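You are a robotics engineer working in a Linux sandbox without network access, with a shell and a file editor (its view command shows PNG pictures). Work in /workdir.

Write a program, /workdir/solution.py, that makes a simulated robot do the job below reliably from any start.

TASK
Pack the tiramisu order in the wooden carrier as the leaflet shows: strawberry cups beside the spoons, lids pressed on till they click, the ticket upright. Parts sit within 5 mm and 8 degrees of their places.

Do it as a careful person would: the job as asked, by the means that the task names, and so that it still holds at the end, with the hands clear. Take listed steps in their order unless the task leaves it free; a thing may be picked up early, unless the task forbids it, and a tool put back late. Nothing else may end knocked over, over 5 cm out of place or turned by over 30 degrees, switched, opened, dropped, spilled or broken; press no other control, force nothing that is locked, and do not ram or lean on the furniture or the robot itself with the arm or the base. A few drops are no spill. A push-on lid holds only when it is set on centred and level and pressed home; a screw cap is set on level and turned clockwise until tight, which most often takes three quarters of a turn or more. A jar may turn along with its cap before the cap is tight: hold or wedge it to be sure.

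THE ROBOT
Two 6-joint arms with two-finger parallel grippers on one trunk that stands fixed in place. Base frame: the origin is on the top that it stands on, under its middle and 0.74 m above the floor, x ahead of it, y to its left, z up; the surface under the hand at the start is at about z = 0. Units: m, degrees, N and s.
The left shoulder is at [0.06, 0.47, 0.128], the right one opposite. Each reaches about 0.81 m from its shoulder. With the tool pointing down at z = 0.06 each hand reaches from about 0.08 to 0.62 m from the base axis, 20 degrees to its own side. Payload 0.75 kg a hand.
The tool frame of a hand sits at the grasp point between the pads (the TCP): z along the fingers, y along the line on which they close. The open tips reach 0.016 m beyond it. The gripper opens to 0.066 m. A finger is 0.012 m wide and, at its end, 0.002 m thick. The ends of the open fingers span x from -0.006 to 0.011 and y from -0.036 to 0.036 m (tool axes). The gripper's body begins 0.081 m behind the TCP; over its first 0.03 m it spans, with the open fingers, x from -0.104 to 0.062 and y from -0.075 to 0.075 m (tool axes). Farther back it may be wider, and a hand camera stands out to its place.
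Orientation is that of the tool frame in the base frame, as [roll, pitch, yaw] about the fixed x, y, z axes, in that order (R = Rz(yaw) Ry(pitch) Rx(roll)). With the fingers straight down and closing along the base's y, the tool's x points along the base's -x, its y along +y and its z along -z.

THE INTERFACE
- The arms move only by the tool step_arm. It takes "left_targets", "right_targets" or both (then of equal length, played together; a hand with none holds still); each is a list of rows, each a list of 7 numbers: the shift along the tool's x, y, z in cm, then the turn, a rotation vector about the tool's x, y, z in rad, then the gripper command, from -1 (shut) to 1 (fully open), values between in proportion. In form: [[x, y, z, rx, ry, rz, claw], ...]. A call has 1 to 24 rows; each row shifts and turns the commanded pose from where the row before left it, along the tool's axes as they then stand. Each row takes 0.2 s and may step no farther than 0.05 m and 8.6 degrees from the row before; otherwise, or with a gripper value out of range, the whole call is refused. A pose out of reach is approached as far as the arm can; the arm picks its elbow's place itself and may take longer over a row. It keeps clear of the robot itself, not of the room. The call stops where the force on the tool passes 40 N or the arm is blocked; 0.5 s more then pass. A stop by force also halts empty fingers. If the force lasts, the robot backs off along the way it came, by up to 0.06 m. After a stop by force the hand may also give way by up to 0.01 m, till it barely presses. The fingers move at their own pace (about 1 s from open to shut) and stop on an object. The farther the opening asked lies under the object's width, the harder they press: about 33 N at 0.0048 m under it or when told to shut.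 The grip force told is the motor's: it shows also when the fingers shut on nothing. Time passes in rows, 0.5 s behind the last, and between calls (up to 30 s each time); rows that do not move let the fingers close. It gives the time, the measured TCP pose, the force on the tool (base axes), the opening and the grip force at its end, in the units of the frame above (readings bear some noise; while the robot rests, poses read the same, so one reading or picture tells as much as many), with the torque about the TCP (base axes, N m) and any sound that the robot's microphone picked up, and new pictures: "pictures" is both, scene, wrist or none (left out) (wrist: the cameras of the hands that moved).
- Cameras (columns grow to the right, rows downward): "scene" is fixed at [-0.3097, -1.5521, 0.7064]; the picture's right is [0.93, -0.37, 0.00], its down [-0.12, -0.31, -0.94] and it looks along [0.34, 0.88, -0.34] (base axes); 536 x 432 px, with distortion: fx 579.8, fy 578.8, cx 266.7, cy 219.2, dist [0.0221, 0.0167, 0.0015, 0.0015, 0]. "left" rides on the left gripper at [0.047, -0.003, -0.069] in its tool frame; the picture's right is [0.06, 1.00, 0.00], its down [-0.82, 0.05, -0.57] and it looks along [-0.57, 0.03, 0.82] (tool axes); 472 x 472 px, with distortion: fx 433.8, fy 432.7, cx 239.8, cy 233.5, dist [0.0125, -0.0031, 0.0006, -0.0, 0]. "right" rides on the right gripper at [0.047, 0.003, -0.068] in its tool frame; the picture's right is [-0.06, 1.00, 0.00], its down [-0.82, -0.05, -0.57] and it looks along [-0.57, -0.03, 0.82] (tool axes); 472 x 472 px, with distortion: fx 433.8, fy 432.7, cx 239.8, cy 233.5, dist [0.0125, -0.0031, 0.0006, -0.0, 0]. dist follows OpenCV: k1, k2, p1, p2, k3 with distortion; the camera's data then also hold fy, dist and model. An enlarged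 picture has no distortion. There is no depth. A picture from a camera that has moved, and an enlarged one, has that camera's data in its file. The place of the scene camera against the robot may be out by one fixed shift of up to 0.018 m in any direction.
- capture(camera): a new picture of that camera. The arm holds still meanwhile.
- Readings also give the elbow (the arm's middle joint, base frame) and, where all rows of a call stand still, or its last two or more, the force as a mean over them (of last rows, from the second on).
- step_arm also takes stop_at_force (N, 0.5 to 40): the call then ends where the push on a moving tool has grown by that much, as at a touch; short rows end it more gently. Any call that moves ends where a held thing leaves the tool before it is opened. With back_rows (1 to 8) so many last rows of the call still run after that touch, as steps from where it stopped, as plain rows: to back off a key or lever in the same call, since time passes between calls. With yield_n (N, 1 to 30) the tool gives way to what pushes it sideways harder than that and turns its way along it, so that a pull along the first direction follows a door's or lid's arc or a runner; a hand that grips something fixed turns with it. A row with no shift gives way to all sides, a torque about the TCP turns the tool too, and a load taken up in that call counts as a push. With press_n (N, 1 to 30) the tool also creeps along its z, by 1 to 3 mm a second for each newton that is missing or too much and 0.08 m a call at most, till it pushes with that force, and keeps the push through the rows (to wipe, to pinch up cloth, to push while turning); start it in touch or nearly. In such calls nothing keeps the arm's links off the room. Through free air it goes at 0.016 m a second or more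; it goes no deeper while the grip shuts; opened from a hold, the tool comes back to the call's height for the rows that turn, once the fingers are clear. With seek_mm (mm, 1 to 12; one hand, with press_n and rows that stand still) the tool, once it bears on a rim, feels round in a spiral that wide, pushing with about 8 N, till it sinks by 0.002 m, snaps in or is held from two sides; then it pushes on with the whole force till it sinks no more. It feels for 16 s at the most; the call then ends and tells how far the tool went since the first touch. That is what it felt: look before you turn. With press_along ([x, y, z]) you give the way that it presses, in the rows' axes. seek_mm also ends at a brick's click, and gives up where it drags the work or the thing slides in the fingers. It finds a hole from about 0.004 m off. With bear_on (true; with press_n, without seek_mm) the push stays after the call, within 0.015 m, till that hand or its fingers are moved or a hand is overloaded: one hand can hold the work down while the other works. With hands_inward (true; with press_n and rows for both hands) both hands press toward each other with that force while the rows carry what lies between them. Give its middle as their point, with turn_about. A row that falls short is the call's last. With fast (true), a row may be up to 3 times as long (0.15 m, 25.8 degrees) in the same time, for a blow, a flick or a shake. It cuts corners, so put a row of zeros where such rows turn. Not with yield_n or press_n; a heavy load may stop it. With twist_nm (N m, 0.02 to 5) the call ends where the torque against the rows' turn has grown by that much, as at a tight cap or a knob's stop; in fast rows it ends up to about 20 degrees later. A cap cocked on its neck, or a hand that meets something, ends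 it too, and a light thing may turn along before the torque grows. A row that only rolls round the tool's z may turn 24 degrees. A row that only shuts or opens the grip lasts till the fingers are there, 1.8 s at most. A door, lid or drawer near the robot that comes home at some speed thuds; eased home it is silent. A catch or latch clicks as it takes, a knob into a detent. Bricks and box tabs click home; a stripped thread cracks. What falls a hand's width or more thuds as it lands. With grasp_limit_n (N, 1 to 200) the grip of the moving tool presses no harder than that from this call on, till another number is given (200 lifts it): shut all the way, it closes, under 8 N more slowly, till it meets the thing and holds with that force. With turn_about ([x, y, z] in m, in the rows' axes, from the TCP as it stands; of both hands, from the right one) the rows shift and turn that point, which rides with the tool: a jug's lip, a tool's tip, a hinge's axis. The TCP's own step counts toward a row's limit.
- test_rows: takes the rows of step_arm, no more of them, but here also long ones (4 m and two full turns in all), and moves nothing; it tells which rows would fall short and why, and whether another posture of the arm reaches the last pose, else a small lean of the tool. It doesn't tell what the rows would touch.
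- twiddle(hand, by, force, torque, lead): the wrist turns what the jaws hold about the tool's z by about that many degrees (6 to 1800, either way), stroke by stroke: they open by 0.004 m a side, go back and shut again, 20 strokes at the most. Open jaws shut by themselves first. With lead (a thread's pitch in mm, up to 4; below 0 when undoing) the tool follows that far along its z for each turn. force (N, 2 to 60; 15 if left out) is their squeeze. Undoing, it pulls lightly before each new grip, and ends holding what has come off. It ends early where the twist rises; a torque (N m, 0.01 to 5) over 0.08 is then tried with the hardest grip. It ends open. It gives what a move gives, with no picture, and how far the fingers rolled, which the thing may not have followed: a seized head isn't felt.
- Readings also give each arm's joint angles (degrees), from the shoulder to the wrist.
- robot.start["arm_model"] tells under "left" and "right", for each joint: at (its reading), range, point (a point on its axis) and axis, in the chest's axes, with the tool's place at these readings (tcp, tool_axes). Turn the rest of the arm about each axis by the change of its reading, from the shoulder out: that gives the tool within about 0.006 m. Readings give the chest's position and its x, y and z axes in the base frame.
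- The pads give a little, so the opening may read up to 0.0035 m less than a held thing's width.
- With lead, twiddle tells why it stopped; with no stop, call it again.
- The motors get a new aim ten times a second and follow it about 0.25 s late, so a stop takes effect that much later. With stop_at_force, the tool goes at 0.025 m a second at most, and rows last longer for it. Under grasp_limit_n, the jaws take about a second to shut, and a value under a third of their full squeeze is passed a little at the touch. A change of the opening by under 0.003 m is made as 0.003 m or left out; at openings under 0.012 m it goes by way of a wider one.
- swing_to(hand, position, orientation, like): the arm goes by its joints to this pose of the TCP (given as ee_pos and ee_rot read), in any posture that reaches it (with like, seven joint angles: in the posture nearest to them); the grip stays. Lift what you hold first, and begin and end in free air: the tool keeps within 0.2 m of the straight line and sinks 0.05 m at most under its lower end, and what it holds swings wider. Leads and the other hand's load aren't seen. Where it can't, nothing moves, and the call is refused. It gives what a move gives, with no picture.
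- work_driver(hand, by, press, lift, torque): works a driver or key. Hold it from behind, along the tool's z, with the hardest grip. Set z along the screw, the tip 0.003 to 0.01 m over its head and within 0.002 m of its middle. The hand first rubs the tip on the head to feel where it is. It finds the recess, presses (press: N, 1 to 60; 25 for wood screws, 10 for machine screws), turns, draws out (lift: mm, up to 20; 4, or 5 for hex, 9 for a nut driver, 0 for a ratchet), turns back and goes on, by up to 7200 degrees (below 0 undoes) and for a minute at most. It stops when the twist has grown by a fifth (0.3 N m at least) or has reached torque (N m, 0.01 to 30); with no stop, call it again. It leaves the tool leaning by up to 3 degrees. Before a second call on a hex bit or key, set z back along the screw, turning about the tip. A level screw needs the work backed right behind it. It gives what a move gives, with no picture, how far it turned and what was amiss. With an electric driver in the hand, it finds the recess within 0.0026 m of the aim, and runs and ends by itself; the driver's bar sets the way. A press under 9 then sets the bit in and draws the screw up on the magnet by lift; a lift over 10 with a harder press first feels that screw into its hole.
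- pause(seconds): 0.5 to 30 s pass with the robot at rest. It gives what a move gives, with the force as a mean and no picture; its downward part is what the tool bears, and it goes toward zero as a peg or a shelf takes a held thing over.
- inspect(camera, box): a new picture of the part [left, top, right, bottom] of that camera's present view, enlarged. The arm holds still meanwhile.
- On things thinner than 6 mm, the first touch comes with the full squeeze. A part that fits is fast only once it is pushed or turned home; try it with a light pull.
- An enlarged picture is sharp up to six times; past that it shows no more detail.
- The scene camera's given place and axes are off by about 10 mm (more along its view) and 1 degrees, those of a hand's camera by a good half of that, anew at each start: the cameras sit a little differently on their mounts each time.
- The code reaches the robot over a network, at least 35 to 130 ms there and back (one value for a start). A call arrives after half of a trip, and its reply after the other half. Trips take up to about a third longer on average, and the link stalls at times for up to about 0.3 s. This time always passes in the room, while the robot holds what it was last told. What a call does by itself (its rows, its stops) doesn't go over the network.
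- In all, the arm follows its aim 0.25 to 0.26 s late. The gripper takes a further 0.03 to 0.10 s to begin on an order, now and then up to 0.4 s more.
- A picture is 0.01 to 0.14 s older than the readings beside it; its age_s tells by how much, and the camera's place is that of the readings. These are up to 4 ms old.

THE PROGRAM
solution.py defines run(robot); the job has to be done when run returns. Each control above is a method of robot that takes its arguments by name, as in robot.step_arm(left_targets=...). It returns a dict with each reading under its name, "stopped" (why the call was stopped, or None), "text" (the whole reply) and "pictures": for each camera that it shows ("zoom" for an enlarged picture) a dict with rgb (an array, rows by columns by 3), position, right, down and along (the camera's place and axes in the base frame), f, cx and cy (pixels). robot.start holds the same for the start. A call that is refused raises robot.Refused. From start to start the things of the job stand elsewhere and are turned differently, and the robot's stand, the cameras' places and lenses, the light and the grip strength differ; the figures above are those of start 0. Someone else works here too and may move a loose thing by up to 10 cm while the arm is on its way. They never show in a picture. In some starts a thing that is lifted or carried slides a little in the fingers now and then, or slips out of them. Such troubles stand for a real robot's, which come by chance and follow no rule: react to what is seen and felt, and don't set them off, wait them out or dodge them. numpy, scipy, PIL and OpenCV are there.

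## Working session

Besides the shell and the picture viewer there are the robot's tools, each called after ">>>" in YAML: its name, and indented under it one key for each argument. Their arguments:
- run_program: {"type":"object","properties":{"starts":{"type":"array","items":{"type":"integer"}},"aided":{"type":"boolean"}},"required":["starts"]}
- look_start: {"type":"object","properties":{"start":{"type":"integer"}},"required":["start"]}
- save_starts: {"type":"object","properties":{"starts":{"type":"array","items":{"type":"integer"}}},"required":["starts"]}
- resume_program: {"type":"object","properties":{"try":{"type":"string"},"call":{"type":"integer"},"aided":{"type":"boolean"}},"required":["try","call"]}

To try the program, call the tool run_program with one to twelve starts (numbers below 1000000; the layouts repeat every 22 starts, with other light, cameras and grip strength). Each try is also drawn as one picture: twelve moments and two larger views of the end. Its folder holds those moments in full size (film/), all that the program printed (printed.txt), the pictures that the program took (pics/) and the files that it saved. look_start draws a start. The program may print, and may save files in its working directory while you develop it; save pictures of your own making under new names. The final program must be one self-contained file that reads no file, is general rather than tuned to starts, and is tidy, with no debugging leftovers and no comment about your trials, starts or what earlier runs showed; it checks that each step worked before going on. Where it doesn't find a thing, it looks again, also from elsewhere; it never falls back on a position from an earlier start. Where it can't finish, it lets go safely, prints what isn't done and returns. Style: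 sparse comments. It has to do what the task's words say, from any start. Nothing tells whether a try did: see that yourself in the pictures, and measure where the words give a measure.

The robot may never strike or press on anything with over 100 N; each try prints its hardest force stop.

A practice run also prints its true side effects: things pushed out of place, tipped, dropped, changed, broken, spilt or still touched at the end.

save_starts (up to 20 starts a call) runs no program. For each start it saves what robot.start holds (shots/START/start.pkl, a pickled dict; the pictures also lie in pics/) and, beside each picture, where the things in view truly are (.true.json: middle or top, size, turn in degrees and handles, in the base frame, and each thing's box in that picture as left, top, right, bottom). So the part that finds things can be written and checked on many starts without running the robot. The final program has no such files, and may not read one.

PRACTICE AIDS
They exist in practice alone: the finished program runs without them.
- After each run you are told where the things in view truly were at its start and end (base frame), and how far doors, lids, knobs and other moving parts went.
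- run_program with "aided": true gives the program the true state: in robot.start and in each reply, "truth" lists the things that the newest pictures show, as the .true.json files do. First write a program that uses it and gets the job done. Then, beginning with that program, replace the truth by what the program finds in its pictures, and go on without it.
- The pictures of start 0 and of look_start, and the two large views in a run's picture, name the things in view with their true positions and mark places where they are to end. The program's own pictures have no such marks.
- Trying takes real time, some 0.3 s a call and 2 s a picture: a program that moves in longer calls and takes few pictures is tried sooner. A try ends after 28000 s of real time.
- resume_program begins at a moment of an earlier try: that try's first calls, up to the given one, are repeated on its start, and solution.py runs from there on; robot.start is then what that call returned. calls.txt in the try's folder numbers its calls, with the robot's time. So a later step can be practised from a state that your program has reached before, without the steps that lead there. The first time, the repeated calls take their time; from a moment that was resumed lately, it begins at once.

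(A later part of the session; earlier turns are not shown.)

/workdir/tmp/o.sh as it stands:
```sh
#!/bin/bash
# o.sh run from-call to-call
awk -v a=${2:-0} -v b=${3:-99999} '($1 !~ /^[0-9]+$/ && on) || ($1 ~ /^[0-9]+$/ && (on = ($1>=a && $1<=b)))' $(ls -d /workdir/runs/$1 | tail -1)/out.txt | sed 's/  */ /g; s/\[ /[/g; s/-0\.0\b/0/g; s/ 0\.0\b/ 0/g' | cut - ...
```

```bash
cd /workdir && cat tmp/fv.py && python3 tmp/fv.py 053_start153 359 355 && echo done; W=230 bash tmp/o.sh 053_start102 378 450 | head -36
```

```text
# usage: fv.py run fit-numbers... ; re-runs the logged fits with the present code and draws them
exec(open('/workdir/tmp/dev.py').read())
KINDS={k.name:k for k in ORDER+[CARRIER,RACK]}
def opened(run):
    d=sorted(glob.glob(f'/workdir/runs/{run}'))[-1]; L=pickle.load(open(d+'/log.pkl','rb')); F=pickle.load(open(d+'/fits.pkl','rb'))
    class Rb: start=fat(L[0][2])
    return Room(Rb),L,F
def refit(R,L,r):
    a=R.left if r['hand']=='left' else R.right
    for k in 'q width mount errors grey table'.split(): setattr(a,k,r[k])
    v=View(fat(L[r['i']][2])['pictures'][a.hand],a)
    return Fit(v,KINDS[r["kind"]].shape,r["guess"],np.linalg.inv(r["prior"]),r["behind"]).settle(r["reach"])
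if __name__=='__main__':
    R,L,F=opened(sys.argv[1]); ims=[]
    for n in sys.argv[2:]:
        if n[0]=='c': ims.append(cv2.resize(list(fat(L[int(n[1:])][2])['pictures'].values())[0]['rgb'],(944,944),interpolation=cv2.INTER_CUBIC)); continue
        im=None
        for m in n.rstrip('z').split('+'):
            f=refit(R,L,F[int(m)]); print(m,F[int(m)]['kind'],'%.2f'%f.support,f.count,untwist(inv(f.guess)@f.M)*U,np.sqrt(np.diag(f.cov))*U); im=draw(f,im,4 if n[-1]=='z' else 2)
        if n[-1]=='z':
            uv=f.outline()[1]*4; c=(uv.min(0)+uv.max(0))/2; s=int(np.ptp(uv,axis=0).max()*1.15+80); im=cv2.getRectSubPix(im,(s,s),tuple(c))
        ims.append(im)
    n=len(ims); show(ims,min(n,2) if n in(1,2,4) else 3 if n<=6 else 4,size=640 if n<=2 else 520 if n<=4 else 440 if n<=6 else 350)
359 carrier 0.36 49 [ 0.28 -0.82 -0.1   0.06 -0.   -0.19] [0.49 0.2  0.5  0.18 0.19 0.15]
355 coffee cup 0.70 42 [ 0.7  -1.09  0.56 -1.23 -0.66 -0.  ] [0.36 0.22 0.13 0.16 0.27 0.8 ]
done
 378 546 descend gate 7: 18.5/0.9 12.1/1.0 11.3/0.7 9.6/1.1 10.1/1.0 10.8/1.3 10.8/1.2 11.2/0.3 8.8/1.4 9.4/1.0 10.3/0.5 9.2/1.0 7.6/0.1 6.3/0.3 1.4/0.3 0/0.4 [0.2 0 -0.4]
 380 546 fit#332 l carrie OK 0.99/1.00 133 [-0.3 0.1 -0.1 0.1 0.1 0] 
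 380 546 fit#333 r lid BAD 0.26/0.28 16 [0.4 0.2 6.0 2.9 -0.4 0] 
 380 546 fit#334 r lid BAD 0.22/0.25 14 [0.1 -0.9 6.7 2.0 -0.2 0] 
 380 546 fit#335 r carrie BAD 0.00/0.00 0 [0.0 0 0 0 0 0] 
 380 546 fit#336 l lid BAD 0.30/0.37 9 [0.1 -0.8 1.5 0.5 0 0] 
 380 546 fit#337 l lid BAD 0.48/0.52 12 [-0.1 -0.7 3.0 2.5 0 0] 
 380 546 lower -> True
 383 550 press_on right lid
 384 555 shut 0 F 0.1
 397 569 descend gate 8: 30.0/2.6!-3 24.9/2.6 16.2/0.6 13.3/0.3 12.2/1.0 9.8/0.5 9.0/1.0 8.7/1.4 8.6/1.2 8.3/1.1!3 8.2/1.5!4 8.2/1.3!5 8.1/0.9!6 8.2/0.8!8 [-0.5 0.3 0.1]
 401 573 !! step_arm stopped in row 2 (right hand): the force on the tool passed its limit at 40 N (the readings are from after the stop); the commanded pose is now the measured one {}
 401 573 press [7 11 21] [8 11 24] [12 16 29] [-3 -4 -1] [3.6 1.6 -0.4 -0.9 -2.4 0.8]
 402 575 press_on -> False
 402 575 recover 
 402 575 search carrier
 406 583 fit#338 l carrie OK 0.99/0.99 367 [1.3 -0.4 -0.1 0.1 0 0.1] 
 406 583 search -> True
 406 583 check lid
 408 586 fit#339 l carrie OK 0.99/0.99 205 [-0.2 0.6 0.5 0.1 0 0] 
 408 586 fit#340 l lid OK 0.77/0.77 48 [3.4 -1.4 0.1 0 0 0] 
 408 586 fit#341 l strawb BAD 0.00/0.00 0 [0.0 0 0 0 0 0] 
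 408 586 fit#342 l strawb OK 0.84/0.84 46 [0.6 -0.1 0 0 0 0] 
 408 586 fit#343 l coffee OK 0.73/0.73 43 [0.1 0.3 0 0 0 0] 
 408 586 fit#344 l coffee BAD 0.00/0.00 0 [0.0 0 0 0 0 0] 
 408 586 pick left lid tilt 8 w56
 410 588 fit#345 l lid OK 0.69/0.69 45 [-0.3 1.9 0.6 -1.5 -0.6 0.3] 
 420 599 descend gate 16: 28.7/1.1 20.7/1.2 18.0/1.0 15.8/0.4 11.5/0.9 11.0/0.7 8.9/0.8 4.2/0.5 0.8/0.4 -1.2/0.1 [0.1 -0.1 0]
 421 601 shut 55.4 F 9.2
 423 603 fit#346 l lid OK 0.90/0.91 71 [-2.5 -0.6 0 0.5 -0.5 0] 
 426 609 fit#347 r carrie OK 0.98/0.98 166 [-0.2 -0.2 0.4 0.1 0.1 0] 
 429 610 fit#348 r carrie OK 0.98/0.98 172 [-0.3 0.3 0.6 0.1 0.1 -0.1] 
 429 610 fit#349 l lid OK 0.91/0.91 72 [0.0 0 -0.1 0.3 0 0] 
 429 610 fit#350 l carrie OK 1.00/1.00 25 [0 0.7 0.2 0 0 0] 
 429 610 fit#351 r lid OK 1.00/1.00 51 [-0.2 0.1 0.4 0.1 0.4 0.1] 
 437 619 descend gate 7: 21.6/1.6 18.5/0.3 11.8/0.4 8.5/0.2 6.6/0.6 4.2/0.3 1.0/0.5 0.7/0.8 -1.4/0.7 [0.2 -0.2 0.2]
```

```bash
cd /workdir; ls; wc -l src/*; cat src/h_hand.py
```

```text
__pycache__
build.py
pics
runs
shots
solution.py
src
start0
tmp
  140 src/a_math.py
  187 src/b_shapes.py
   49 src/b_things.py
  228 src/c_vision.py
  238 src/d_arm.py
  238 src/e_room.py
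  278 src/f_survey.py
  106 src/g_plan.py
  295 src/h_hand.py
  192 src/i_job.py
 1951 total

# ---------------------------------------------------------------- handling

RIGID = spread(0.2, 0.2, 0.2, 0.05, 0.05, 0.05)
LEANING = spread(2, 2, 0.3, 3.5, 3.5, 2.5)
ROUGHLY = np.eye(2) / (1.5 * MM)
# where to aim, one after the other, at an opening that a part doesn't enter
AIMS = np.array([(0, 0), (0, 0), (1, 1), (0, 0), (-1, -1), (1, -1), (-1, 1), (2, 1.5), (-2, -1.5)]) * 0.8 * MM


def watch(room, arm, target, flaw, partner_at=None, ranges=(0.24, 0.3, 0.38)):
    """Brings a camera to see a point, from an easy posture whose view has little flaw; False if there is none."""
    poses = room.vantages(arm, target, ranges, partner_at)
    q, blank = arm.angles(poses), room.blank(arm)
    cost = 4 * np.linalg.norm(target - (poses @ arm.mount)[:, :3, 3], axis=1) + [flaw(blank.moved(at)) for at in q]
    cost += arm.strain(q) + arm.shyness(q) + 0.08 * q[:, 5] ** 2 + 0.1 * np.abs(q - arm.q).sum(1)
    for T in poses[np.argsort(cost)[:6]]:
        try:
            room.travel(arm, T)
            return True
        except Blocked:
            continue
    return False


def track(room, view):
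    """Fits the carrier in a picture and follows it where it has been shifted."""
    carrier = room.carrier
    fit = sight(room, view, carrier, carrier.T, RIGID)
    for cov in spread(4, 4, 0.1, 0.1, 0.1, 2), ROUGH:
        if fit.support < 0.85:
            wider = sight(room, view, carrier, carrier.T, cov)
            if wider.support > fit.support + 0.08 and wider.count > fit.count:
                fit = wider
    if fit.good and fit.count > 60:
        T = upright(fit, CARRIER)
        shift = np.linalg.norm(untwist(inv(carrier.T) @ T) * [1, 1, 1, 0, 0, 0.1])
        room.put(carrier, blend(carrier.T, T, [np.clip(shift / (4 * MM), 0.4, 1)])[0])
    elif fit.support < 0.5 and len(fit.outline()[0]) > 120:
        raise Trouble("the carrier isn't where it was")
    return fit


def squared(grip, hold):
    """A part's pose in the tool's frame, once the pads have centred it and turned a thin one into their plane."""
    if hold.thin:
        normal = grip[:3, :3] @ about(2, hold.headings[0])[:, 1]
        grip = pose(hold.pad, rot(np.cross(normal, [0, np.sign(normal[1]), 0]))) @ pose(-hold.pad) @ grip
    return shifted(grip, [0, -carry(grip, UP * hold.height)[1], 0])


def slack(arm, scale):
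    """How far the held thing may have slid in the fingers, as a covariance."""
    out_of_plane = 0.25 if arm.hold.thin else 0.8
    cov = spread(3 * scale, out_of_plane / 2, 3 * scale, out_of_plane, 4 * scale, out_of_plane)
    spin = 4 * (arm.load.kind is SPOON and not arm.hold.thin)
    return seen_from(pose(-arm.hold.pad) @ arm.grip, cov) + spread(0, 0, 0, 0, 0, spin)


def regard(room, arm, view):
    """Measures how the held thing sits in the fingers, and how uncertain that is; False if that doesn't show."""
    arm.loose, least = slack(arm, 1), 0.5
    if arm.hold.thin:
        arm.grip = squared(arm.grip, arm.hold)
        return False
    T = arm.tool(view.q) @ arm.grip
    for cov in arm.loose, slack(arm, 3):
        fit = sight(room, view, arm.load, T, cov, RIGID)
        if fit.edged > least and fit.support > 0.3 and fit.count >= 12:
            arm.grip, arm.loose = arm.mount @ fit.M, fit.cov + spread(0.4, 0.4, 0.4, 0.3, 0.3, 0.3)
            least = fit.edged + 0.1
        if fit.edged > 0.75:
            break
    return least > 0.5


def footing(T, z):
    """The upright pose, on the level z, of a part that may lean in a slot."""
    return flat(*carry(T, UP * 14 * MM)[:2], yaw_of(T), z)


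def faintness(room, fit, kind):
    """A cost for a view that shows little of a flat thing's outline, or shows a spoon against the wood."""
    shown = len(fit.outline()[0])
    fit.behind.append((CARRIER.solids, inv(fit.view.camera) @ room.carrier.T, kind is SPOON))
    return 120 / (shown + len(fit.outline()[0]) + 20)


def peer(room, arm, thing, near):
    """Brings the camera to where a flat thing shows well, in a posture not far from a given one."""
    top = raised(pose(), 1.6 * thing.kind.height)

    def flaw(view):
        fit = expect(room, view, thing, thing.T, LEANING)
        faint = faintness(room, fit, thing.kind)
        unknown = np.sqrt(np.diag(seen_from(top, fit.foresee()))[:3].sum())
        return unknown / MM + faint + 0.5 * np.abs(view.q - near).sum()

    return watch(room, arm, thing.middle, flaw, ranges=(0.17, 0.21, 0.26))


def pick(room, arm, thing, hold, grasp):
    gate = np.max(thing.kind.solids, (0, 1))[2] - hold.height + TIP - hold.pad[2] + 2 * MM
    above = raised(thing.T @ grasp, gate + 0.016)
    if not (thing.kind in FLAT and peer(room, arm, thing, arm.angles(above))):
        room.travel(arm, above)
    fit = sight(room, room.look(arm), thing, thing.T, LEANING if thing.base else STILL)
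    if not fit.good or apart(fit.T, thing.T) > 0.02:
        raise Trouble(f"the {thing.kind.name} isn't where it was")
    room.put(thing, footing(fit.T, thing.T[2, 3]), thing.base)
    if thing.kind in FLAT:
        room.travel(arm, raised(fit.T @ grasp, gate + 0.016))
    if hold.opening < OPEN:
        arm.fingers(hold.opening)
    arm.glide(raised(fit.T @ grasp, gate + 0.012))
    if arm.descend(fit.T @ grasp, hold.pad, gate, ROUGHLY) < 3 * MM:
        arm.fingers(0, grasp_limit_n=hold.squeeze)
    if not max(hold.width / 4, hold.width - 6 * MM) < arm.width < hold.width + 2.5 * MM:
        withdraw(arm, hold)
        raise Trouble(f"the fingers missed the {thing.kind.name}")
    arm.load, arm.hold, arm.pickup = thing, hold, arm.tool()
    arm.grip = squared(inv(arm.pickup) @ fit.T, hold)
    room.put(thing, footing(arm.pickup @ arm.grip, thing.T[2, 3]), thing.base)
    if arm.partner.load is thing:
        withdraw(arm.partner, hold)
        room.park(arm.partner)
    arm.glide(raised(arm.tool(), 0.04), 0.012)
    regard(room, arm, room.look(arm))
    if thing.kind in LONG and apart(inv(arm.grip), grasp) > 0.008:
        room.put(thing, footing(arm.pickup @ arm.grip, thing.T[2, 3]), thing.base)
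        raise Trouble(f"the {thing.kind.name} isn't held by its middle")


def hand_over(room, ticket, target):
    """Takes the ticket with one hand and passes it to the other, whose arm it returns."""
    hold = HOLDS[TICKET][1]
    giver, first, meeting, second = plan_handover(room, ticket, hold, target)
    room.park(giver.partner)
    pick(room, giver, ticket, hold, first)
    room.travel(giver, meeting @ inv(giver.grip))
    origin, ticket.T = ticket.T, giver.tool() @ giver.grip
    try:
        pick(room, giver.partner, ticket, hold, second)
    finally:
        room.put(ticket, origin, ticket.base)
    return giver.partner


def take(room, thing, target):
    """Gets a thing into a hand that can bring it to a pose, and returns that arm."""
    if room.carrying(thing):
        room.park(room.carrying(thing).partner)
        return room.carrying(thing)
    _, arm, hold, grasp = plan(room, thing, thing.T, target)
    if not arm and thing.kind is TICKET:
        return hand_over(room, thing, target)
    if not arm:
        raise Trouble(f"the {thing.kind.name} can't be brought to its place")
    room.park(arm.partner)
    pick(room, arm, thing, hold, grasp)
    return arm


def onlook(room, arm, relative):
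    """Brings the other camera to where it adds most to what the holding hand's own will see."""
    thing, carrier = arm.load, room.carrier
    held = carrier.T @ relative
    tool = held @ inv(arm.grip)
    own = expect(room, room.blank(arm).moved(arm.angles(tool)), carrier, carrier.T, RIGID)
    ours = arm.loose + seen_from(relative, own.foresee())

    def flaw(view):
        theirs = seen_from(relative, expect(room, view, carrier, carrier.T, RIGID, None, [tool]).foresee() + RIGID)
        fit = expect(room, view, thing, held, ours + theirs, RIGID, [tool])
        gain = ours @ np.linalg.inv(ours + theirs)
        unknown = np.sqrt(np.diag(ours - gain @ (ours + theirs - fit.foresee()) @ gain.T)[:2])
        faint = faintness(room, fit, thing.kind) if thing.kind in FLAT else 0
        return 2.5 * np.linalg.norm(unknown / ENTRY[thing.kind][1:] / MM) + 1.5 * faint

    watch(room, arm.partner, held[:3, 3], flaw, [arm.tool(), tool, raised(tool, -0.04)])


def align(room, arm):
    """Looks with both cameras. Returns where the arm should take the carrier to be, going by the held thing,
    and whether a camera has seen how that sits in the fingers."""
    carrier, view, side = room.carrier, room.look(arm), room.look(arm.partner)
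    base = track(room, side)
    known = regard(room, arm, view)
    held = arm.tool() @ arm.grip
    own = sight(room, view, carrier, carrier.T, RIGID)
    if own.support > 0.45 and own.count >= 10:
        relative, cov = inv(own.T) @ held, own.cov
    else:
        relative, cov = inv(carrier.T) @ held, seen_from(inv(arm.tool()) @ carrier.T, arm.doubt)
    theirs = seen_from(relative, base.cov + RIGID)
    allowances = [arm.loose] if known else [arm.loose, slack(arm, 3)]
    least, slid, off = 0, np.zeros(6), np.zeros(6)
    for loose in allowances if base.good else ():
        ours = loose + seen_from(relative, cov)
        seen = sight(room, side, arm.load, base.T @ relative, ours + theirs, RIGID)
        change = untwist(inv(seen.guess) @ seen.M)
        if seen.good and seen.support > least and (seen.count >= 45 or np.linalg.norm(change[:3]) < 4 * MM):
            surprise = np.linalg.solve(ours + theirs, change)
            least, slid, off = seen.support + 0.08, loose @ surprise, ours @ surprise
    arm.grip = arm.grip @ twist(slid)
    return arm.tool() @ arm.grip @ inv(relative @ twist(off)), known or least > 0


def lower(room, arm, seat, target):
    """Lowers the held thing into its opening; False, with the thing lifted again, if it bears on the rim."""
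    kind = arm.load.kind
    entry, *within = np.array(ENTRY[kind]) * MM
    gauge = target[:2, :2].T / np.c_[within]
    if (arm.tool() @ arm.grip - target)[2, 3] < entry + 7 * MM:
        arm.glide(raised(target, entry + 12 * MM) @ inv(arm.grip), 0.01)
    if arm.descend(target @ inv(arm.grip), arm.grip[:3, 3], entry, gauge) < max(5 * MM, entry - 4 * MM):
        relative = inv(align(room, arm)[0] @ seat) @ arm.tool() @ arm.grip
        highest = relative[2, 3] + np.abs(relative[2, :2]) @ kind.solids[0][1, :2]
        if highest < 5 * MM:
            return True
    arm.glide(raised(target, entry + 12 * MM) @ inv(arm.grip), 0.01)
    return False


def withdraw(arm, hold):
    arm.load = None
    arm.relax()
    arm.fingers(hold.opening)
    arm.glide(raised(arm.tool(), 0.04), 0.012)


def approach(room, arm, down, rise):
    """Brings the tool that high over a pose, or nearer to the shoulder where that is out of easy reach."""
    poses = np.array([raised(drawn_in(arm, down, pull), rise) for pull in np.arange(0, 0.1, 0.015)])
    room.travel(arm, poses[np.argmax(arm.strain(arm.angles(poses)) < 0.85)])


def place(room, arm, seat):
    """Puts the held thing on its seat in the carrier, with the other hand's camera looking on."""
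    thing, carrier = arm.load, room.carrier
    seat = seat @ best_turn(room, arm, carrier.T @ seat)
    hover = max(ENTRY[thing.kind][0] * MM, 0.04 - seat[2, 3]) + 0.016
    aims = list(AIMS)
    for viewpoint in range(5):
        approach(room, arm, carrier.T @ seat @ inv(arm.grip), max(hover, 0.08 - seat[2, 3]))
        onlook(room, arm, raised(seat, hover))
        track(room, room.look(arm.partner))
        arm.glide(raised(carrier.T @ seat, hover) @ inv(arm.grip))
        for aim in aims[:3]:
            base, seen = align(room, arm)
            if not seen and viewpoint < 2:
                break
            if lower(room, arm, seat, base @ seat @ flat(*aim)):
                room.put(thing, carrier.T @ seat, carrier)
                return withdraw(arm, arm.hold)
            del aims[0]
        if not aims:
            break
        arm.partner.failures.append(arm.partner.q)
    raise Trouble(f"the {thing.kind.name} won't go in")


def set_down(arm, target, gate):
    """Lowers the held thing by feel, trying to either side of a slot, and lets it go."""
    across = np.eye(2)[np.argmin(arm.load.kind.solids[0][1, :2])]
    for offset in np.array([0, 2, -2, 4, -4, 1, -1, 3, -3]) * 0.85 * MM:
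        goal = target @ flat(*across * offset) @ inv(arm.grip)
        arm.glide(raised(goal, gate + 0.012), 0.01)
        if arm.descend(goal, arm.grip[:3, 3], gate, ROUGHLY * 2) < 5 * MM:
            break
    withdraw(arm, arm.hold)


def put_back(room, arm):
    """Returns the held thing to where it was taken from."""
    thing = arm.load
    try:
        target = thing.T @ best_turn(room, arm, thing.T)
    except Blocked:  # it has turned so far in the fingers that it can't be held level
        target = arm.pickup @ arm.grip
    approach(room, arm, target @ inv(arm.grip), 0.05)
    regard(room, arm, room.look(arm))
    gates = {None: 5 * MM, room.rack: RACK_TOP - RACK_FLOOR, room.carrier: ENTRY[thing.kind][0] * MM}
    set_down(arm, target, gates[thing.base])


def press_on(arm, lid):
    """Presses a lid home with the shut fingertips; True if it clicks."""
    tip = np.array([2.6 * MM, 0, TIP])
    goal = shifted(arm.tool(), carry(lid.T, UP * 15 * MM) - carry(arm.tool(), tip))
    arm.fingers(0, grasp_limit_n=10)
    arm.descend(goal, tip, 0.008, ROUGHLY * 0.6)
    arm.press(tip)
    arm.glide(raised(goal, 0.04))
    return arm.clicked
```

```bash
cd /workdir; cat src/i_job.py; cat src/e_room.py
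```

```text
# ---------------------------------------------------------------- the job

TRIES = 5
AWKWARD = 2.5


def overview(room, thing, shift=(0, 0, 0), steep=0.9):
    """A picture of a thing's place, or of one so far from it; None if no camera gets to see that."""
    point, skip = thing.middle + shift, [thing, thing.base] + [t for t in room.things if t.base is thing]

    def flaw(view):
        eye = view.camera[:3, 3]
        hidden = any(hides(solids, carry(inv(T), eye), carry(inv(T), [point]))
                     for solids, _, T in room.obstacles(view.arm, *skip))
        shown = coverage(view, thing.kind, shifted(thing.T, shift))
        return 2 * abs(unit(eye - point)[2] - steep) + 3 * (hidden - shown)

    for arm in sorted(room.arms, key=lambda arm: np.linalg.norm(arm.shoulder - point)):
        room.park(arm.partner)
        if watch(room, arm, point, flaw):
            return room.look(arm)
    return None


def search(room, thing):
    """Makes sure where a thing on the table and its neighbours stand, looking further afield if need be."""
    views = []
    if thing.T is not None:
        middle = thing.middle
        for x, y in (0, 0), (-0.08, 0), (0, 0.08), (0, -0.08), (0.08, 0):
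            view = overview(room, thing, (x, y, 0))
            views += [view] if view else []
            if view and locate(room, thing, views):
                for other in room.standing(thing):
                    if other.kind in ORDER and not other.base and np.linalg.norm(other.middle - middle) < 0.2:
                        locate(room, other, views)
                return True
    for outlooks, arm in itertools.product((OUTLOOKS, OTHER_OUTLOOKS), room.arms):
        views += scan(room, arm, outlooks)
        if locate(room, thing, views, anywhere=True):
            return True
    return False


def require(room, thing):
    if not search(room, thing):
        raise Lost(f"the {thing.kind.name} isn't found")


def measure(room, view, things):
    """Measures where things sit in the carrier; returns those that are seen on their seats."""
    base, seen = track(room, view), []
    for thing in things if base.good else ():
        cov = LEANING if thing.kind in FLAT else spread(2.5, 2.5, 0.5, 0.3, 0.3, 1)
        fit = sight(room, view, thing, base.T @ thing.seat, cov, RIGID)
        middle = pose(UP * thing.kind.height)
        off = untwist(inv(fit.guess @ middle) @ fit.M @ middle)
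        whole = fit.good and (thing.kind is not TICKET or fit.support > 0.75)
        if whole and np.linalg.norm(off[:3]) < 5 * MM and np.linalg.norm(off[3:]) < 8 * DEG:
            room.put(thing, room.carrier.T @ inv(base.T) @ fit.T, room.carrier)
            seen.append(thing)
    return seen


def check(room, thing, *views):
    """Looks whether a thing sits where it was put, and where the cups stand now."""
    T, things = thing.T, [thing]
    if thing.kind.round:
        things += [cup for cup in room.all_of(STRAWBERRY, COFFEE) if cup.base and cup is not thing]
    later = (overview(room, thing, steep=steep) for steep in (0.9, 0.65, 0.4))
    thing.seen_home = any(view and thing in measure(room, view, things) for view in itertools.chain(views, later))
    if not thing.seen_home:
        room.put(thing, flat(*T[:2, 3], yaw_of(T)))
        if search(room, thing):
            raise Trouble(f"the {thing.kind.name} has left its seat")
        room.put(thing, T, room.carrier)


def bring(room, thing, seat):
    """Carries a thing to a seat, presses it on if it is a lid, and checks it."""
    arm = take(room, thing, room.carrier.T @ seat)
    arm.clicked = False
    place(room, arm, seat)
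    if thing.kind is LID and not press_on(arm, thing):
        raise Trouble("a lid didn't click")
    check(room, thing, *[room.look(arm.partner)] if thing.kind in FLAT else [])


def relay(room, thing, target, direct):
    """Moves a thing to where the other arm can go on with it, a spoon to a free slot and others to a free spot,
    if that costs clearly less than the direct way."""
    home, spoon = room.carrier.T, thing.kind is SPOON
    stops = home @ seats(SPOON) if spoon else SPOTS @ flat(0, 0, yaw_of(thing.T))
    stops = [T for T in stops if room.vacant(thing, T, *[room.carrier] * spoon)]
    costs = [plan(room, thing, thing.T, T)[0] + plan(room, thing, T, target)[0] for T in stops]
    if min(costs, default=np.inf) + 1 >= direct:
        return
    stop = stops[np.argmin(costs)]
    if spoon:
        return bring(room, thing, inv(home) @ stop)
    arm = take(room, thing, stop)
    room.put(thing, stop)
    put_back(room, arm)
    require(room, thing)


def recover(room, seat, trouble):
    """Empties the hands after a trouble, and notes where a thing that slipped is likely to be.

    The rack's slots are hard to hit, so a flat thing stays in the hand unless its grip is what hinders.
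    """
    for arm in room.arms:
        arm.failures.append(arm.q)
        if arm.load and arm.load.kind in FLAT and not isinstance(trouble, (Slipped, Blocked)):
            continue
        if arm.load and not isinstance(trouble, Slipped):
            try:
                put_back(room, arm)
            except Slipped:
                pass
        if arm.load:
            thing, T, home = arm.load, arm.tool() @ arm.grip, room.carrier.T @ seat
            withdraw(arm, arm.hold)
            if apart(T, home) < 0.01:
                room.put(thing, home, room.carrier)
            elif apart(T, thing.T) > 0.01:
                room.put(thing, flat(*T[:2, 3], yaw_of(T)))


def pack(room, kind, seat):
    """Fills a seat with the handiest thing of its kind, trying anew after a trouble."""
    carrier = room.carrier
    if kind in FLAT and room.rack.T is None:
        require(room, room.rack)
    for arm in room.arms:
        arm.failures.clear()
    things = [thing for thing in room.all_of(kind) if thing.base is not carrier]
    thing = min(things, key=lambda t: np.inf if t.T is None else plan(room, t, t.T, carrier.T @ seat)[0])
    for attempt in range(1, TRIES + 1):
        try:
            if attempt > 1:
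                require(room, carrier)
            if thing.base is not carrier and (attempt > 1 or not thing.base):
                require(room, thing.base or thing)
            if thing.base is carrier and not room.carrying(thing):
                check(room, thing)
                if kind is not LID and apart(thing.seat, seat) < 0.01:
                    return
            if kind is LID:
                cup = min(room.all_of(STRAWBERRY, COFFEE), key=lambda cup: apart(cup.seat, seat))
                seat = flat(*cup.seat[:2, 3], 0, seat[2, 3])
            cost = plan(room, thing, thing.T, carrier.T @ seat)[0]
            if cost > AWKWARD and kind is not TICKET:
                relay(room, thing, carrier.T @ seat, cost)
            return bring(room, thing, seat)
        except Trouble as trouble:
            if attempt == TRIES or isinstance(trouble, Lost):
                raise
            recover(room, seat, trouble)


def let_go(room, arm):
    """Empties a hand: the thing goes back where it came from, or else down where it is."""
    try:
        put_back(room, arm)
    except Trouble:
        if arm.load:
            T = arm.tool() @ arm.grip
            set_down(arm, raised(T, -T[2, 3]), 0.005)


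def run(robot):
    room = Room(robot)
    steps = [(kind, seat) for kind in dict.fromkeys(ORDER) for seat in seats(kind)]
    try:
        survey(room)
        while steps:
            pack(room, *steps[0])
            del steps[0]
    except Trouble as trouble:
        print(f"Stopped, as {trouble}. Not packed: {', '.join(kind.name for kind, _ in steps)}.")
    for thing in room.things:
        if thing.base is room.carrier and not thing.seen_home:
            print(f"Not confirmed: that the {thing.kind.name} sits in its place.")
    for arm in room.arms:
        try:
            if arm.load:
                let_go(room, arm)
            room.park(arm)
        except Trouble as trouble:
            print(f"The {arm.hand} arm isn't parked, as {trouble}.")

# ---------------------------------------------------------------- clearance

def distance(solid, points, round_=False):
    """Signed distance from points to a box, or to the upright cylinder in it."""
    half = (solid[1] - solid[0]) / 2
    x, y, z = (np.abs(points[..., axis] - middle) for axis, middle in enumerate(solid.mean(0)))
    away = np.array([np.hypot(x, y) - half[0], z - half[2]] if round_ else [x - half[0], y - half[1], z - half[2]])
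    return np.sqrt((np.maximum(away, 0) ** 2).sum(0)) + np.minimum(away.max(0), 0)


def balls(solid, radius, pitch):
    """Spheres (x, y, z, r) that fill a box."""
    radius = min(radius, (solid[1] - solid[0]).min() / 2)
    axes = [np.linspace(low + radius, high - radius, int(np.ceil((high - low - 2 * radius - 1e-6) / pitch)) + 1)
            for low, high in solid.T]
    return np.array([(*p, radius) for p in itertools.product(*axes)])


LINK = 48 * MM
HAND_SOLIDS = [box(28, 64, -18, 18, -95, -58), box(-45, 64, -76, 76, -112, -81), box(-105, -45, -45, 45, -150, -81),
               box(-45, 40, -45, 45, -215, -112)]
HAND_BALLS = np.vstack([balls(solid, 16 * MM, 24 * MM) for solid in HAND_SOLIDS])
FINGER_BALLS = np.vstack([
    balls(box(max(-3.5 - 0.42 * h, -40), min(8.5 + 0.2 * h, 22), 0, 2 * r, 17 - h - r, 17 - h + r), r * MM,
          max(4, 1.3 * r) * MM)
    for h, r in ((h, min(1 + 0.22 * h, 15)) for h in (1, 4, 8, 13, 19, 26, 35, 46, 59, 74, 90))])


def hand_balls(width):
    one = FINGER_BALLS + [0, width / 2, 0, 0]
    return np.vstack([one, one * [1, -1, 1, 1], HAND_BALLS])


def hand_solids(width):
    half = width / 2 / MM
    return HAND_SOLIDS + [
        np.sort(box(-4 - 0.42 * h, 9 + 0.2 * h, half, half + 2 + 0.44 * h, 17 - h, 27 - h) * [1, side, 1], axis=0)
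        for h in range(10, 101, 10) for side in (-1, 1)]


def part_balls(kind, G):
    if kind.round:
        radius, top = kind.solids[0][1, 1:]
        rim = np.vstack([circle(radius - 5 * MM, z, 16)[0] for z in np.arange(5 * MM, top, 10 * MM)])
        spheres = np.c_[rim, np.full(len(rim), 5 * MM)]
    else:
        spheres = np.vstack([balls(solid, 6 * MM, 14 * MM) for solid in kind.solids])
    return np.c_[carry(G, spheres[:, :3]), spheres[:, 3]]


def forearm(arm, T):
    """An arm's forearm and elbow as an obstacle, with its tool at T."""
    _, axes, elbow, _ = arm.frames(arm.angles(T))
    half = LINK / MM
    return ([box(-half, half, -half, half, -half, arm.fore / MM + half)], True,
            pose(elbow, np.c_[np.cross(axes[2], axes[3]), axes[2], axes[3]]))


def clearance(arm, poses, spheres, obstacles, floor=0.0):
    """For each tool pose, the least gap from the forearm and the spheres on the tool to the obstacles."""
    points = spheres[:, :3] @ poses[:, :3, :3].transpose(0, 2, 1) + poses[:, None, :3, 3]
    _, _, elbow, wrist = arm.frames(arm.angles(poses))
    points = np.hstack([points, np.linspace(elbow, wrist, 9, axis=1)])
    radii = np.r_[spheres[:, 3], [LINK] * 9]
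    gap = points[..., 2] - floor
    for solids, round_, T in obstacles:
        local = carry(inv(T), points)
        near = distance(np.array([np.min(solids, (0, 1)), np.max(solids, (0, 1))]), local) - radii < 0.04
        for solid in solids if near.any() else ():
            gap[near] = np.minimum(gap[near], distance(solid, local[near], round_))
    return np.minimum((gap - radii).min(1), 0.04)


def sweep(A, B, axis, long_way):
    """Poses from A to B on an arc round an upright axis, keeping a load level."""
    share = np.linspace(0, 1, 25)
    a, b = (complex(*(T[:2, 3] - axis[:2])) for T in (A, B))
    ground = np.linspace(abs(a), abs(b), 25) * np.exp(1j * (np.angle(a) + share * np.angle(b / a)))
    spin = np.angle(complex(*B[:2, 1]) / complex(*A[:2, 1]))
    spin -= long_way * np.sign(spin) * 2 * np.pi
    poses = blend(A, flat(0, 0, -spin) @ B, share)
    points = np.c_[ground.real + axis[0], ground.imag + axis[1], poses[:, 2, 3]]
    return pose(points, about(2, share * spin) @ poses[:, :3, :3])


def drawn_in(arm, T, by, aside=0.0):
    inward = unit((arm.shoulder - T[:3, 3]) * [1, 1, 0])
    return shifted(T, inward * by + np.cross(UP, inward) * aside)


def aloft(arm, T, height):
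    """The pose raised to a height, and turned more plumb if the wrist needs that."""
    T = raised(T, max(0, height - T[2, 3]))
    poses = blend(T, pose(T[:3, 3], rot(np.cross(UP, T[:3, 2])) @ T[:3, :3]), (0, 0.3, 0.6))
    return poses[np.argmax(arm.strain(arm.angles(poses)) < 0.85)]


def facing(arm, target, heading, tilt, range_):
    """Tool pose that has the target at this range, in the part of the picture that is free of the fingers."""
    T = downward((0, 0, 0), heading, tilt)
    return shifted(T, target - carry(T @ arm.mount, unit(np.array([0, -0.1, 1])) * range_))


def outlook(arm, radius, z, tilt, azimuth):
    heading = np.sign(arm.shoulder[1]) * azimuth * DEG
    return downward(np.r_[arm.shoulder[:2] + radius * about(2, heading)[:2, 0], z], heading, tilt * DEG)


# how far a way is lifted, drawn in and swung aside at either end: plain ones first, then an assortment
DETOURS = [[end, end] for end in itertools.product((0, 0.02, 0.04, 0.07, 0.1, 0.15), (0, 0.05), (0,))]
DETOURS += list(np.random.default_rng(0).uniform((0, 0, -1), 1, (90, 2, 3)) ** (2, 2, 3) * (0.2, 0.14, 0.12))
# radius round the shoulder, height, tilt and azimuth (below 0: inward)
PARKED = (0.15, 0.26, -20, -5)
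OUTLOOKS = [(0.27, 0.31, -10, azimuth) for azimuth in (-86, -58, -30, -2)] + [(0.15, 0.26, -20, -65), PARKED]
OTHER_OUTLOOKS = [(0.3, 0.3, 8, azimuth) for azimuth in (-72, -44, -16, 12)] + [(0.17, 0.27, -20, -35), PARKED]


class Thing:
    def __init__(self, kind):
        self.kind, self.T = kind, None
        self.base, self.seat = None, None  # the rack or carrier that it sits in, and its pose there
        self.seen_home = False

    @property
    def middle(self):
        return carry(self.T, UP * self.kind.height)


class Room:
    """The arms and the things on the table."""

    def __init__(self, robot):
        self.robot = robot
        self.left, self.right = self.arms = [Arm(robot, hand) for hand in HANDS]
        self.left.partner, self.right.partner = self.right, self.left
        self.things = [Thing(kind) for kind in [CARRIER, LEAFLET, RACK] + ORDER]
        self.carrier, self.leaflet, self.rack = self.things[:3]
        self.fixed = [([box(-55, 55, -55, 55, 0, 600)], True, pose())]
        for arm in self.arms:
            berth = [box(-116, 116, -116, 116, 0, 90), box(-70, 70, -70, 70, 0, 165)]
            self.fixed.append((berth, True, flat(*arm.shoulder[:2])))

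    def all_of(self, *kinds):
        return [thing for thing in self.things if thing.kind in kinds]

    def carrying(self, thing):
        return next((arm for arm in self.arms if arm.load is thing), None)

    def standing(self, *skip):
        return [t for t in self.things if t.T is not None and t not in skip and not self.carrying(t)]

    def put(self, thing, T, base=None):
        thing.T, thing.base, thing.seat = T, base, base and inv(base.T) @ T
        for other in self.things:
            if other.base is thing:
                other.T = T @ other.seat

    def obstacles(self, arm, *skip, partner_at=None):
        """What an arm must keep clear of, with the other hand where it is or at the poses given."""
        found = self.fixed + [(t.kind.solids, t.kind.round, t.T) for t in self.standing(*skip)]
        other = arm.partner
        for T in [other.tool()] if partner_at is None else partner_at:
            found += [(hand_solids(other.width), False, T), forearm(other, T)]
            if other.load and other.load not in skip:
                found.append((other.load.kind.solids, other.load.kind.round, T @ other.grip))
        return found

    def vacant(self, thing, T, *skip):
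        """Whether a thing would stand clear of all else at a pose."""
        spheres = part_balls(thing.kind, T)
        return all((distance(solid, carry(inv(P), spheres[:, :3]), round_) - spheres[:, 3]).min() > 0.012
                   for solids, round_, P in self.obstacles(self.left, thing, *skip, partner_at=[]) for solid in solids)

    def route(self, arm, goal):
        """A clear joint path to a pose, as low as may be but above whatever stands on the table."""
        start, obstacles, spheres = arm.tool(), self.obstacles(arm), hand_balls(arm.width)
        if arm.load:
            spheres = np.vstack([spheres, part_balls(arm.load.kind, arm.grip)])
        ends = np.array([start, goal])
        needed = clearance(arm, ends, spheres, obstacles) - 1.5 * MM
        if needed[1] < -2 * MM:
            raise Blocked(f"something is where the {arm.hand} hand should go")
        allowed = max(0.9, arm.strain(arm.angles(ends)).max() + 0.05)
        lowest = (ends[:, 2, 3] - (ends[:, 2, :3] @ spheres[:, :3].T + ends[:, 2:3, 3]).min(1)).max() + 0.072
        best = None
        for detour, way in itertools.product(DETOURS, range(3)):
            A, B = (aloft(arm, drawn_in(arm, T, *by), max(min(ends[:, 2, 3]), lowest) + lift)
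                    for T, (lift, *by) in zip(ends, detour))
            if way == 2:
                across = np.linspace(arm.angles(A), arm.angles(B), 25)
            else:
                across = arm.angles(sweep(A, B, arm.shoulder, way))
            path = np.vstack([arm.angles(blend(start, A, np.linspace(0, 1, 7))), across,
                              arm.angles(blend(B, goal, np.linspace(0, 1, 7)))])
            if arm.strain(path).max() > allowed or np.abs(np.diff(path, axis=0)).max() > 25 * DEG:
                continue
            poses = arm.tool(path)
            # near either end the gap may be as small as it is there
            along = np.linalg.norm(poses[:, None, :3, 3] - ends[:, :3, 3], axis=2)
            least = np.minimum((needed + 0.15 * along).min(1), 0.018)
            spare = (clearance(arm, poses, spheres, obstacles) - least).min()
            if spare >= 0:
                return path
            if best is None or spare > best[0]:
                best = spare, path
        if best is None or best[0] < -0.008:
            raise Blocked(f"the {arm.hand} arm has no clear way")
        return best[1]

    def travel(self, arm, goal, opening=OPEN):
        if not arm.load and arm.opening != opening:
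            arm.fingers(opening)
        for _ in range(3):
            if np.abs(arm.angles(goal) - arm.q).max() < 0.7 * DEG or arm.follow(self.route(arm, goal))[1]:
                return
            arm.glide(raised(arm.tool(), 0.04))
        raise Trouble(f"the {arm.hand} arm is held up")

    def park(self, arm):
        if arm.opening < OPEN or np.abs(arm.angles(outlook(arm, *PARKED)) - arm.q).max() > 12 * DEG:
            self.travel(arm, outlook(arm, *PARKED))

    def vantages(self, arm, target, ranges, partner_at=None):
        """Easy, clear tool poses from which the camera faces a point."""
        azimuth = np.arctan2(*(target - arm.shoulder)[1::-1])
        poses = np.array([facing(arm, target, azimuth + turn * DEG, tilt * DEG, range_) for range_ in ranges
                          for turn in range(-90, 91, 15) for tilt in (-25, -12, 0, 12, 25, 38)])
        poses = poses[arm.strain(arm.angles(poses)) < 0.72]
        gaps = clearance(arm, poses, hand_balls(OPEN), self.obstacles(arm, partner_at=partner_at), 0.05)
        return poses[gaps > 0.03]

    def blank(self, arm):
        """A view that serves only to tell what a camera would have in sight."""
        return View(self.robot.start["pictures"][arm.hand], arm)

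    def look(self, arm):
        return View(self.robot.capture(camera=arm.hand)["pictures"][arm.hand], arm)
```

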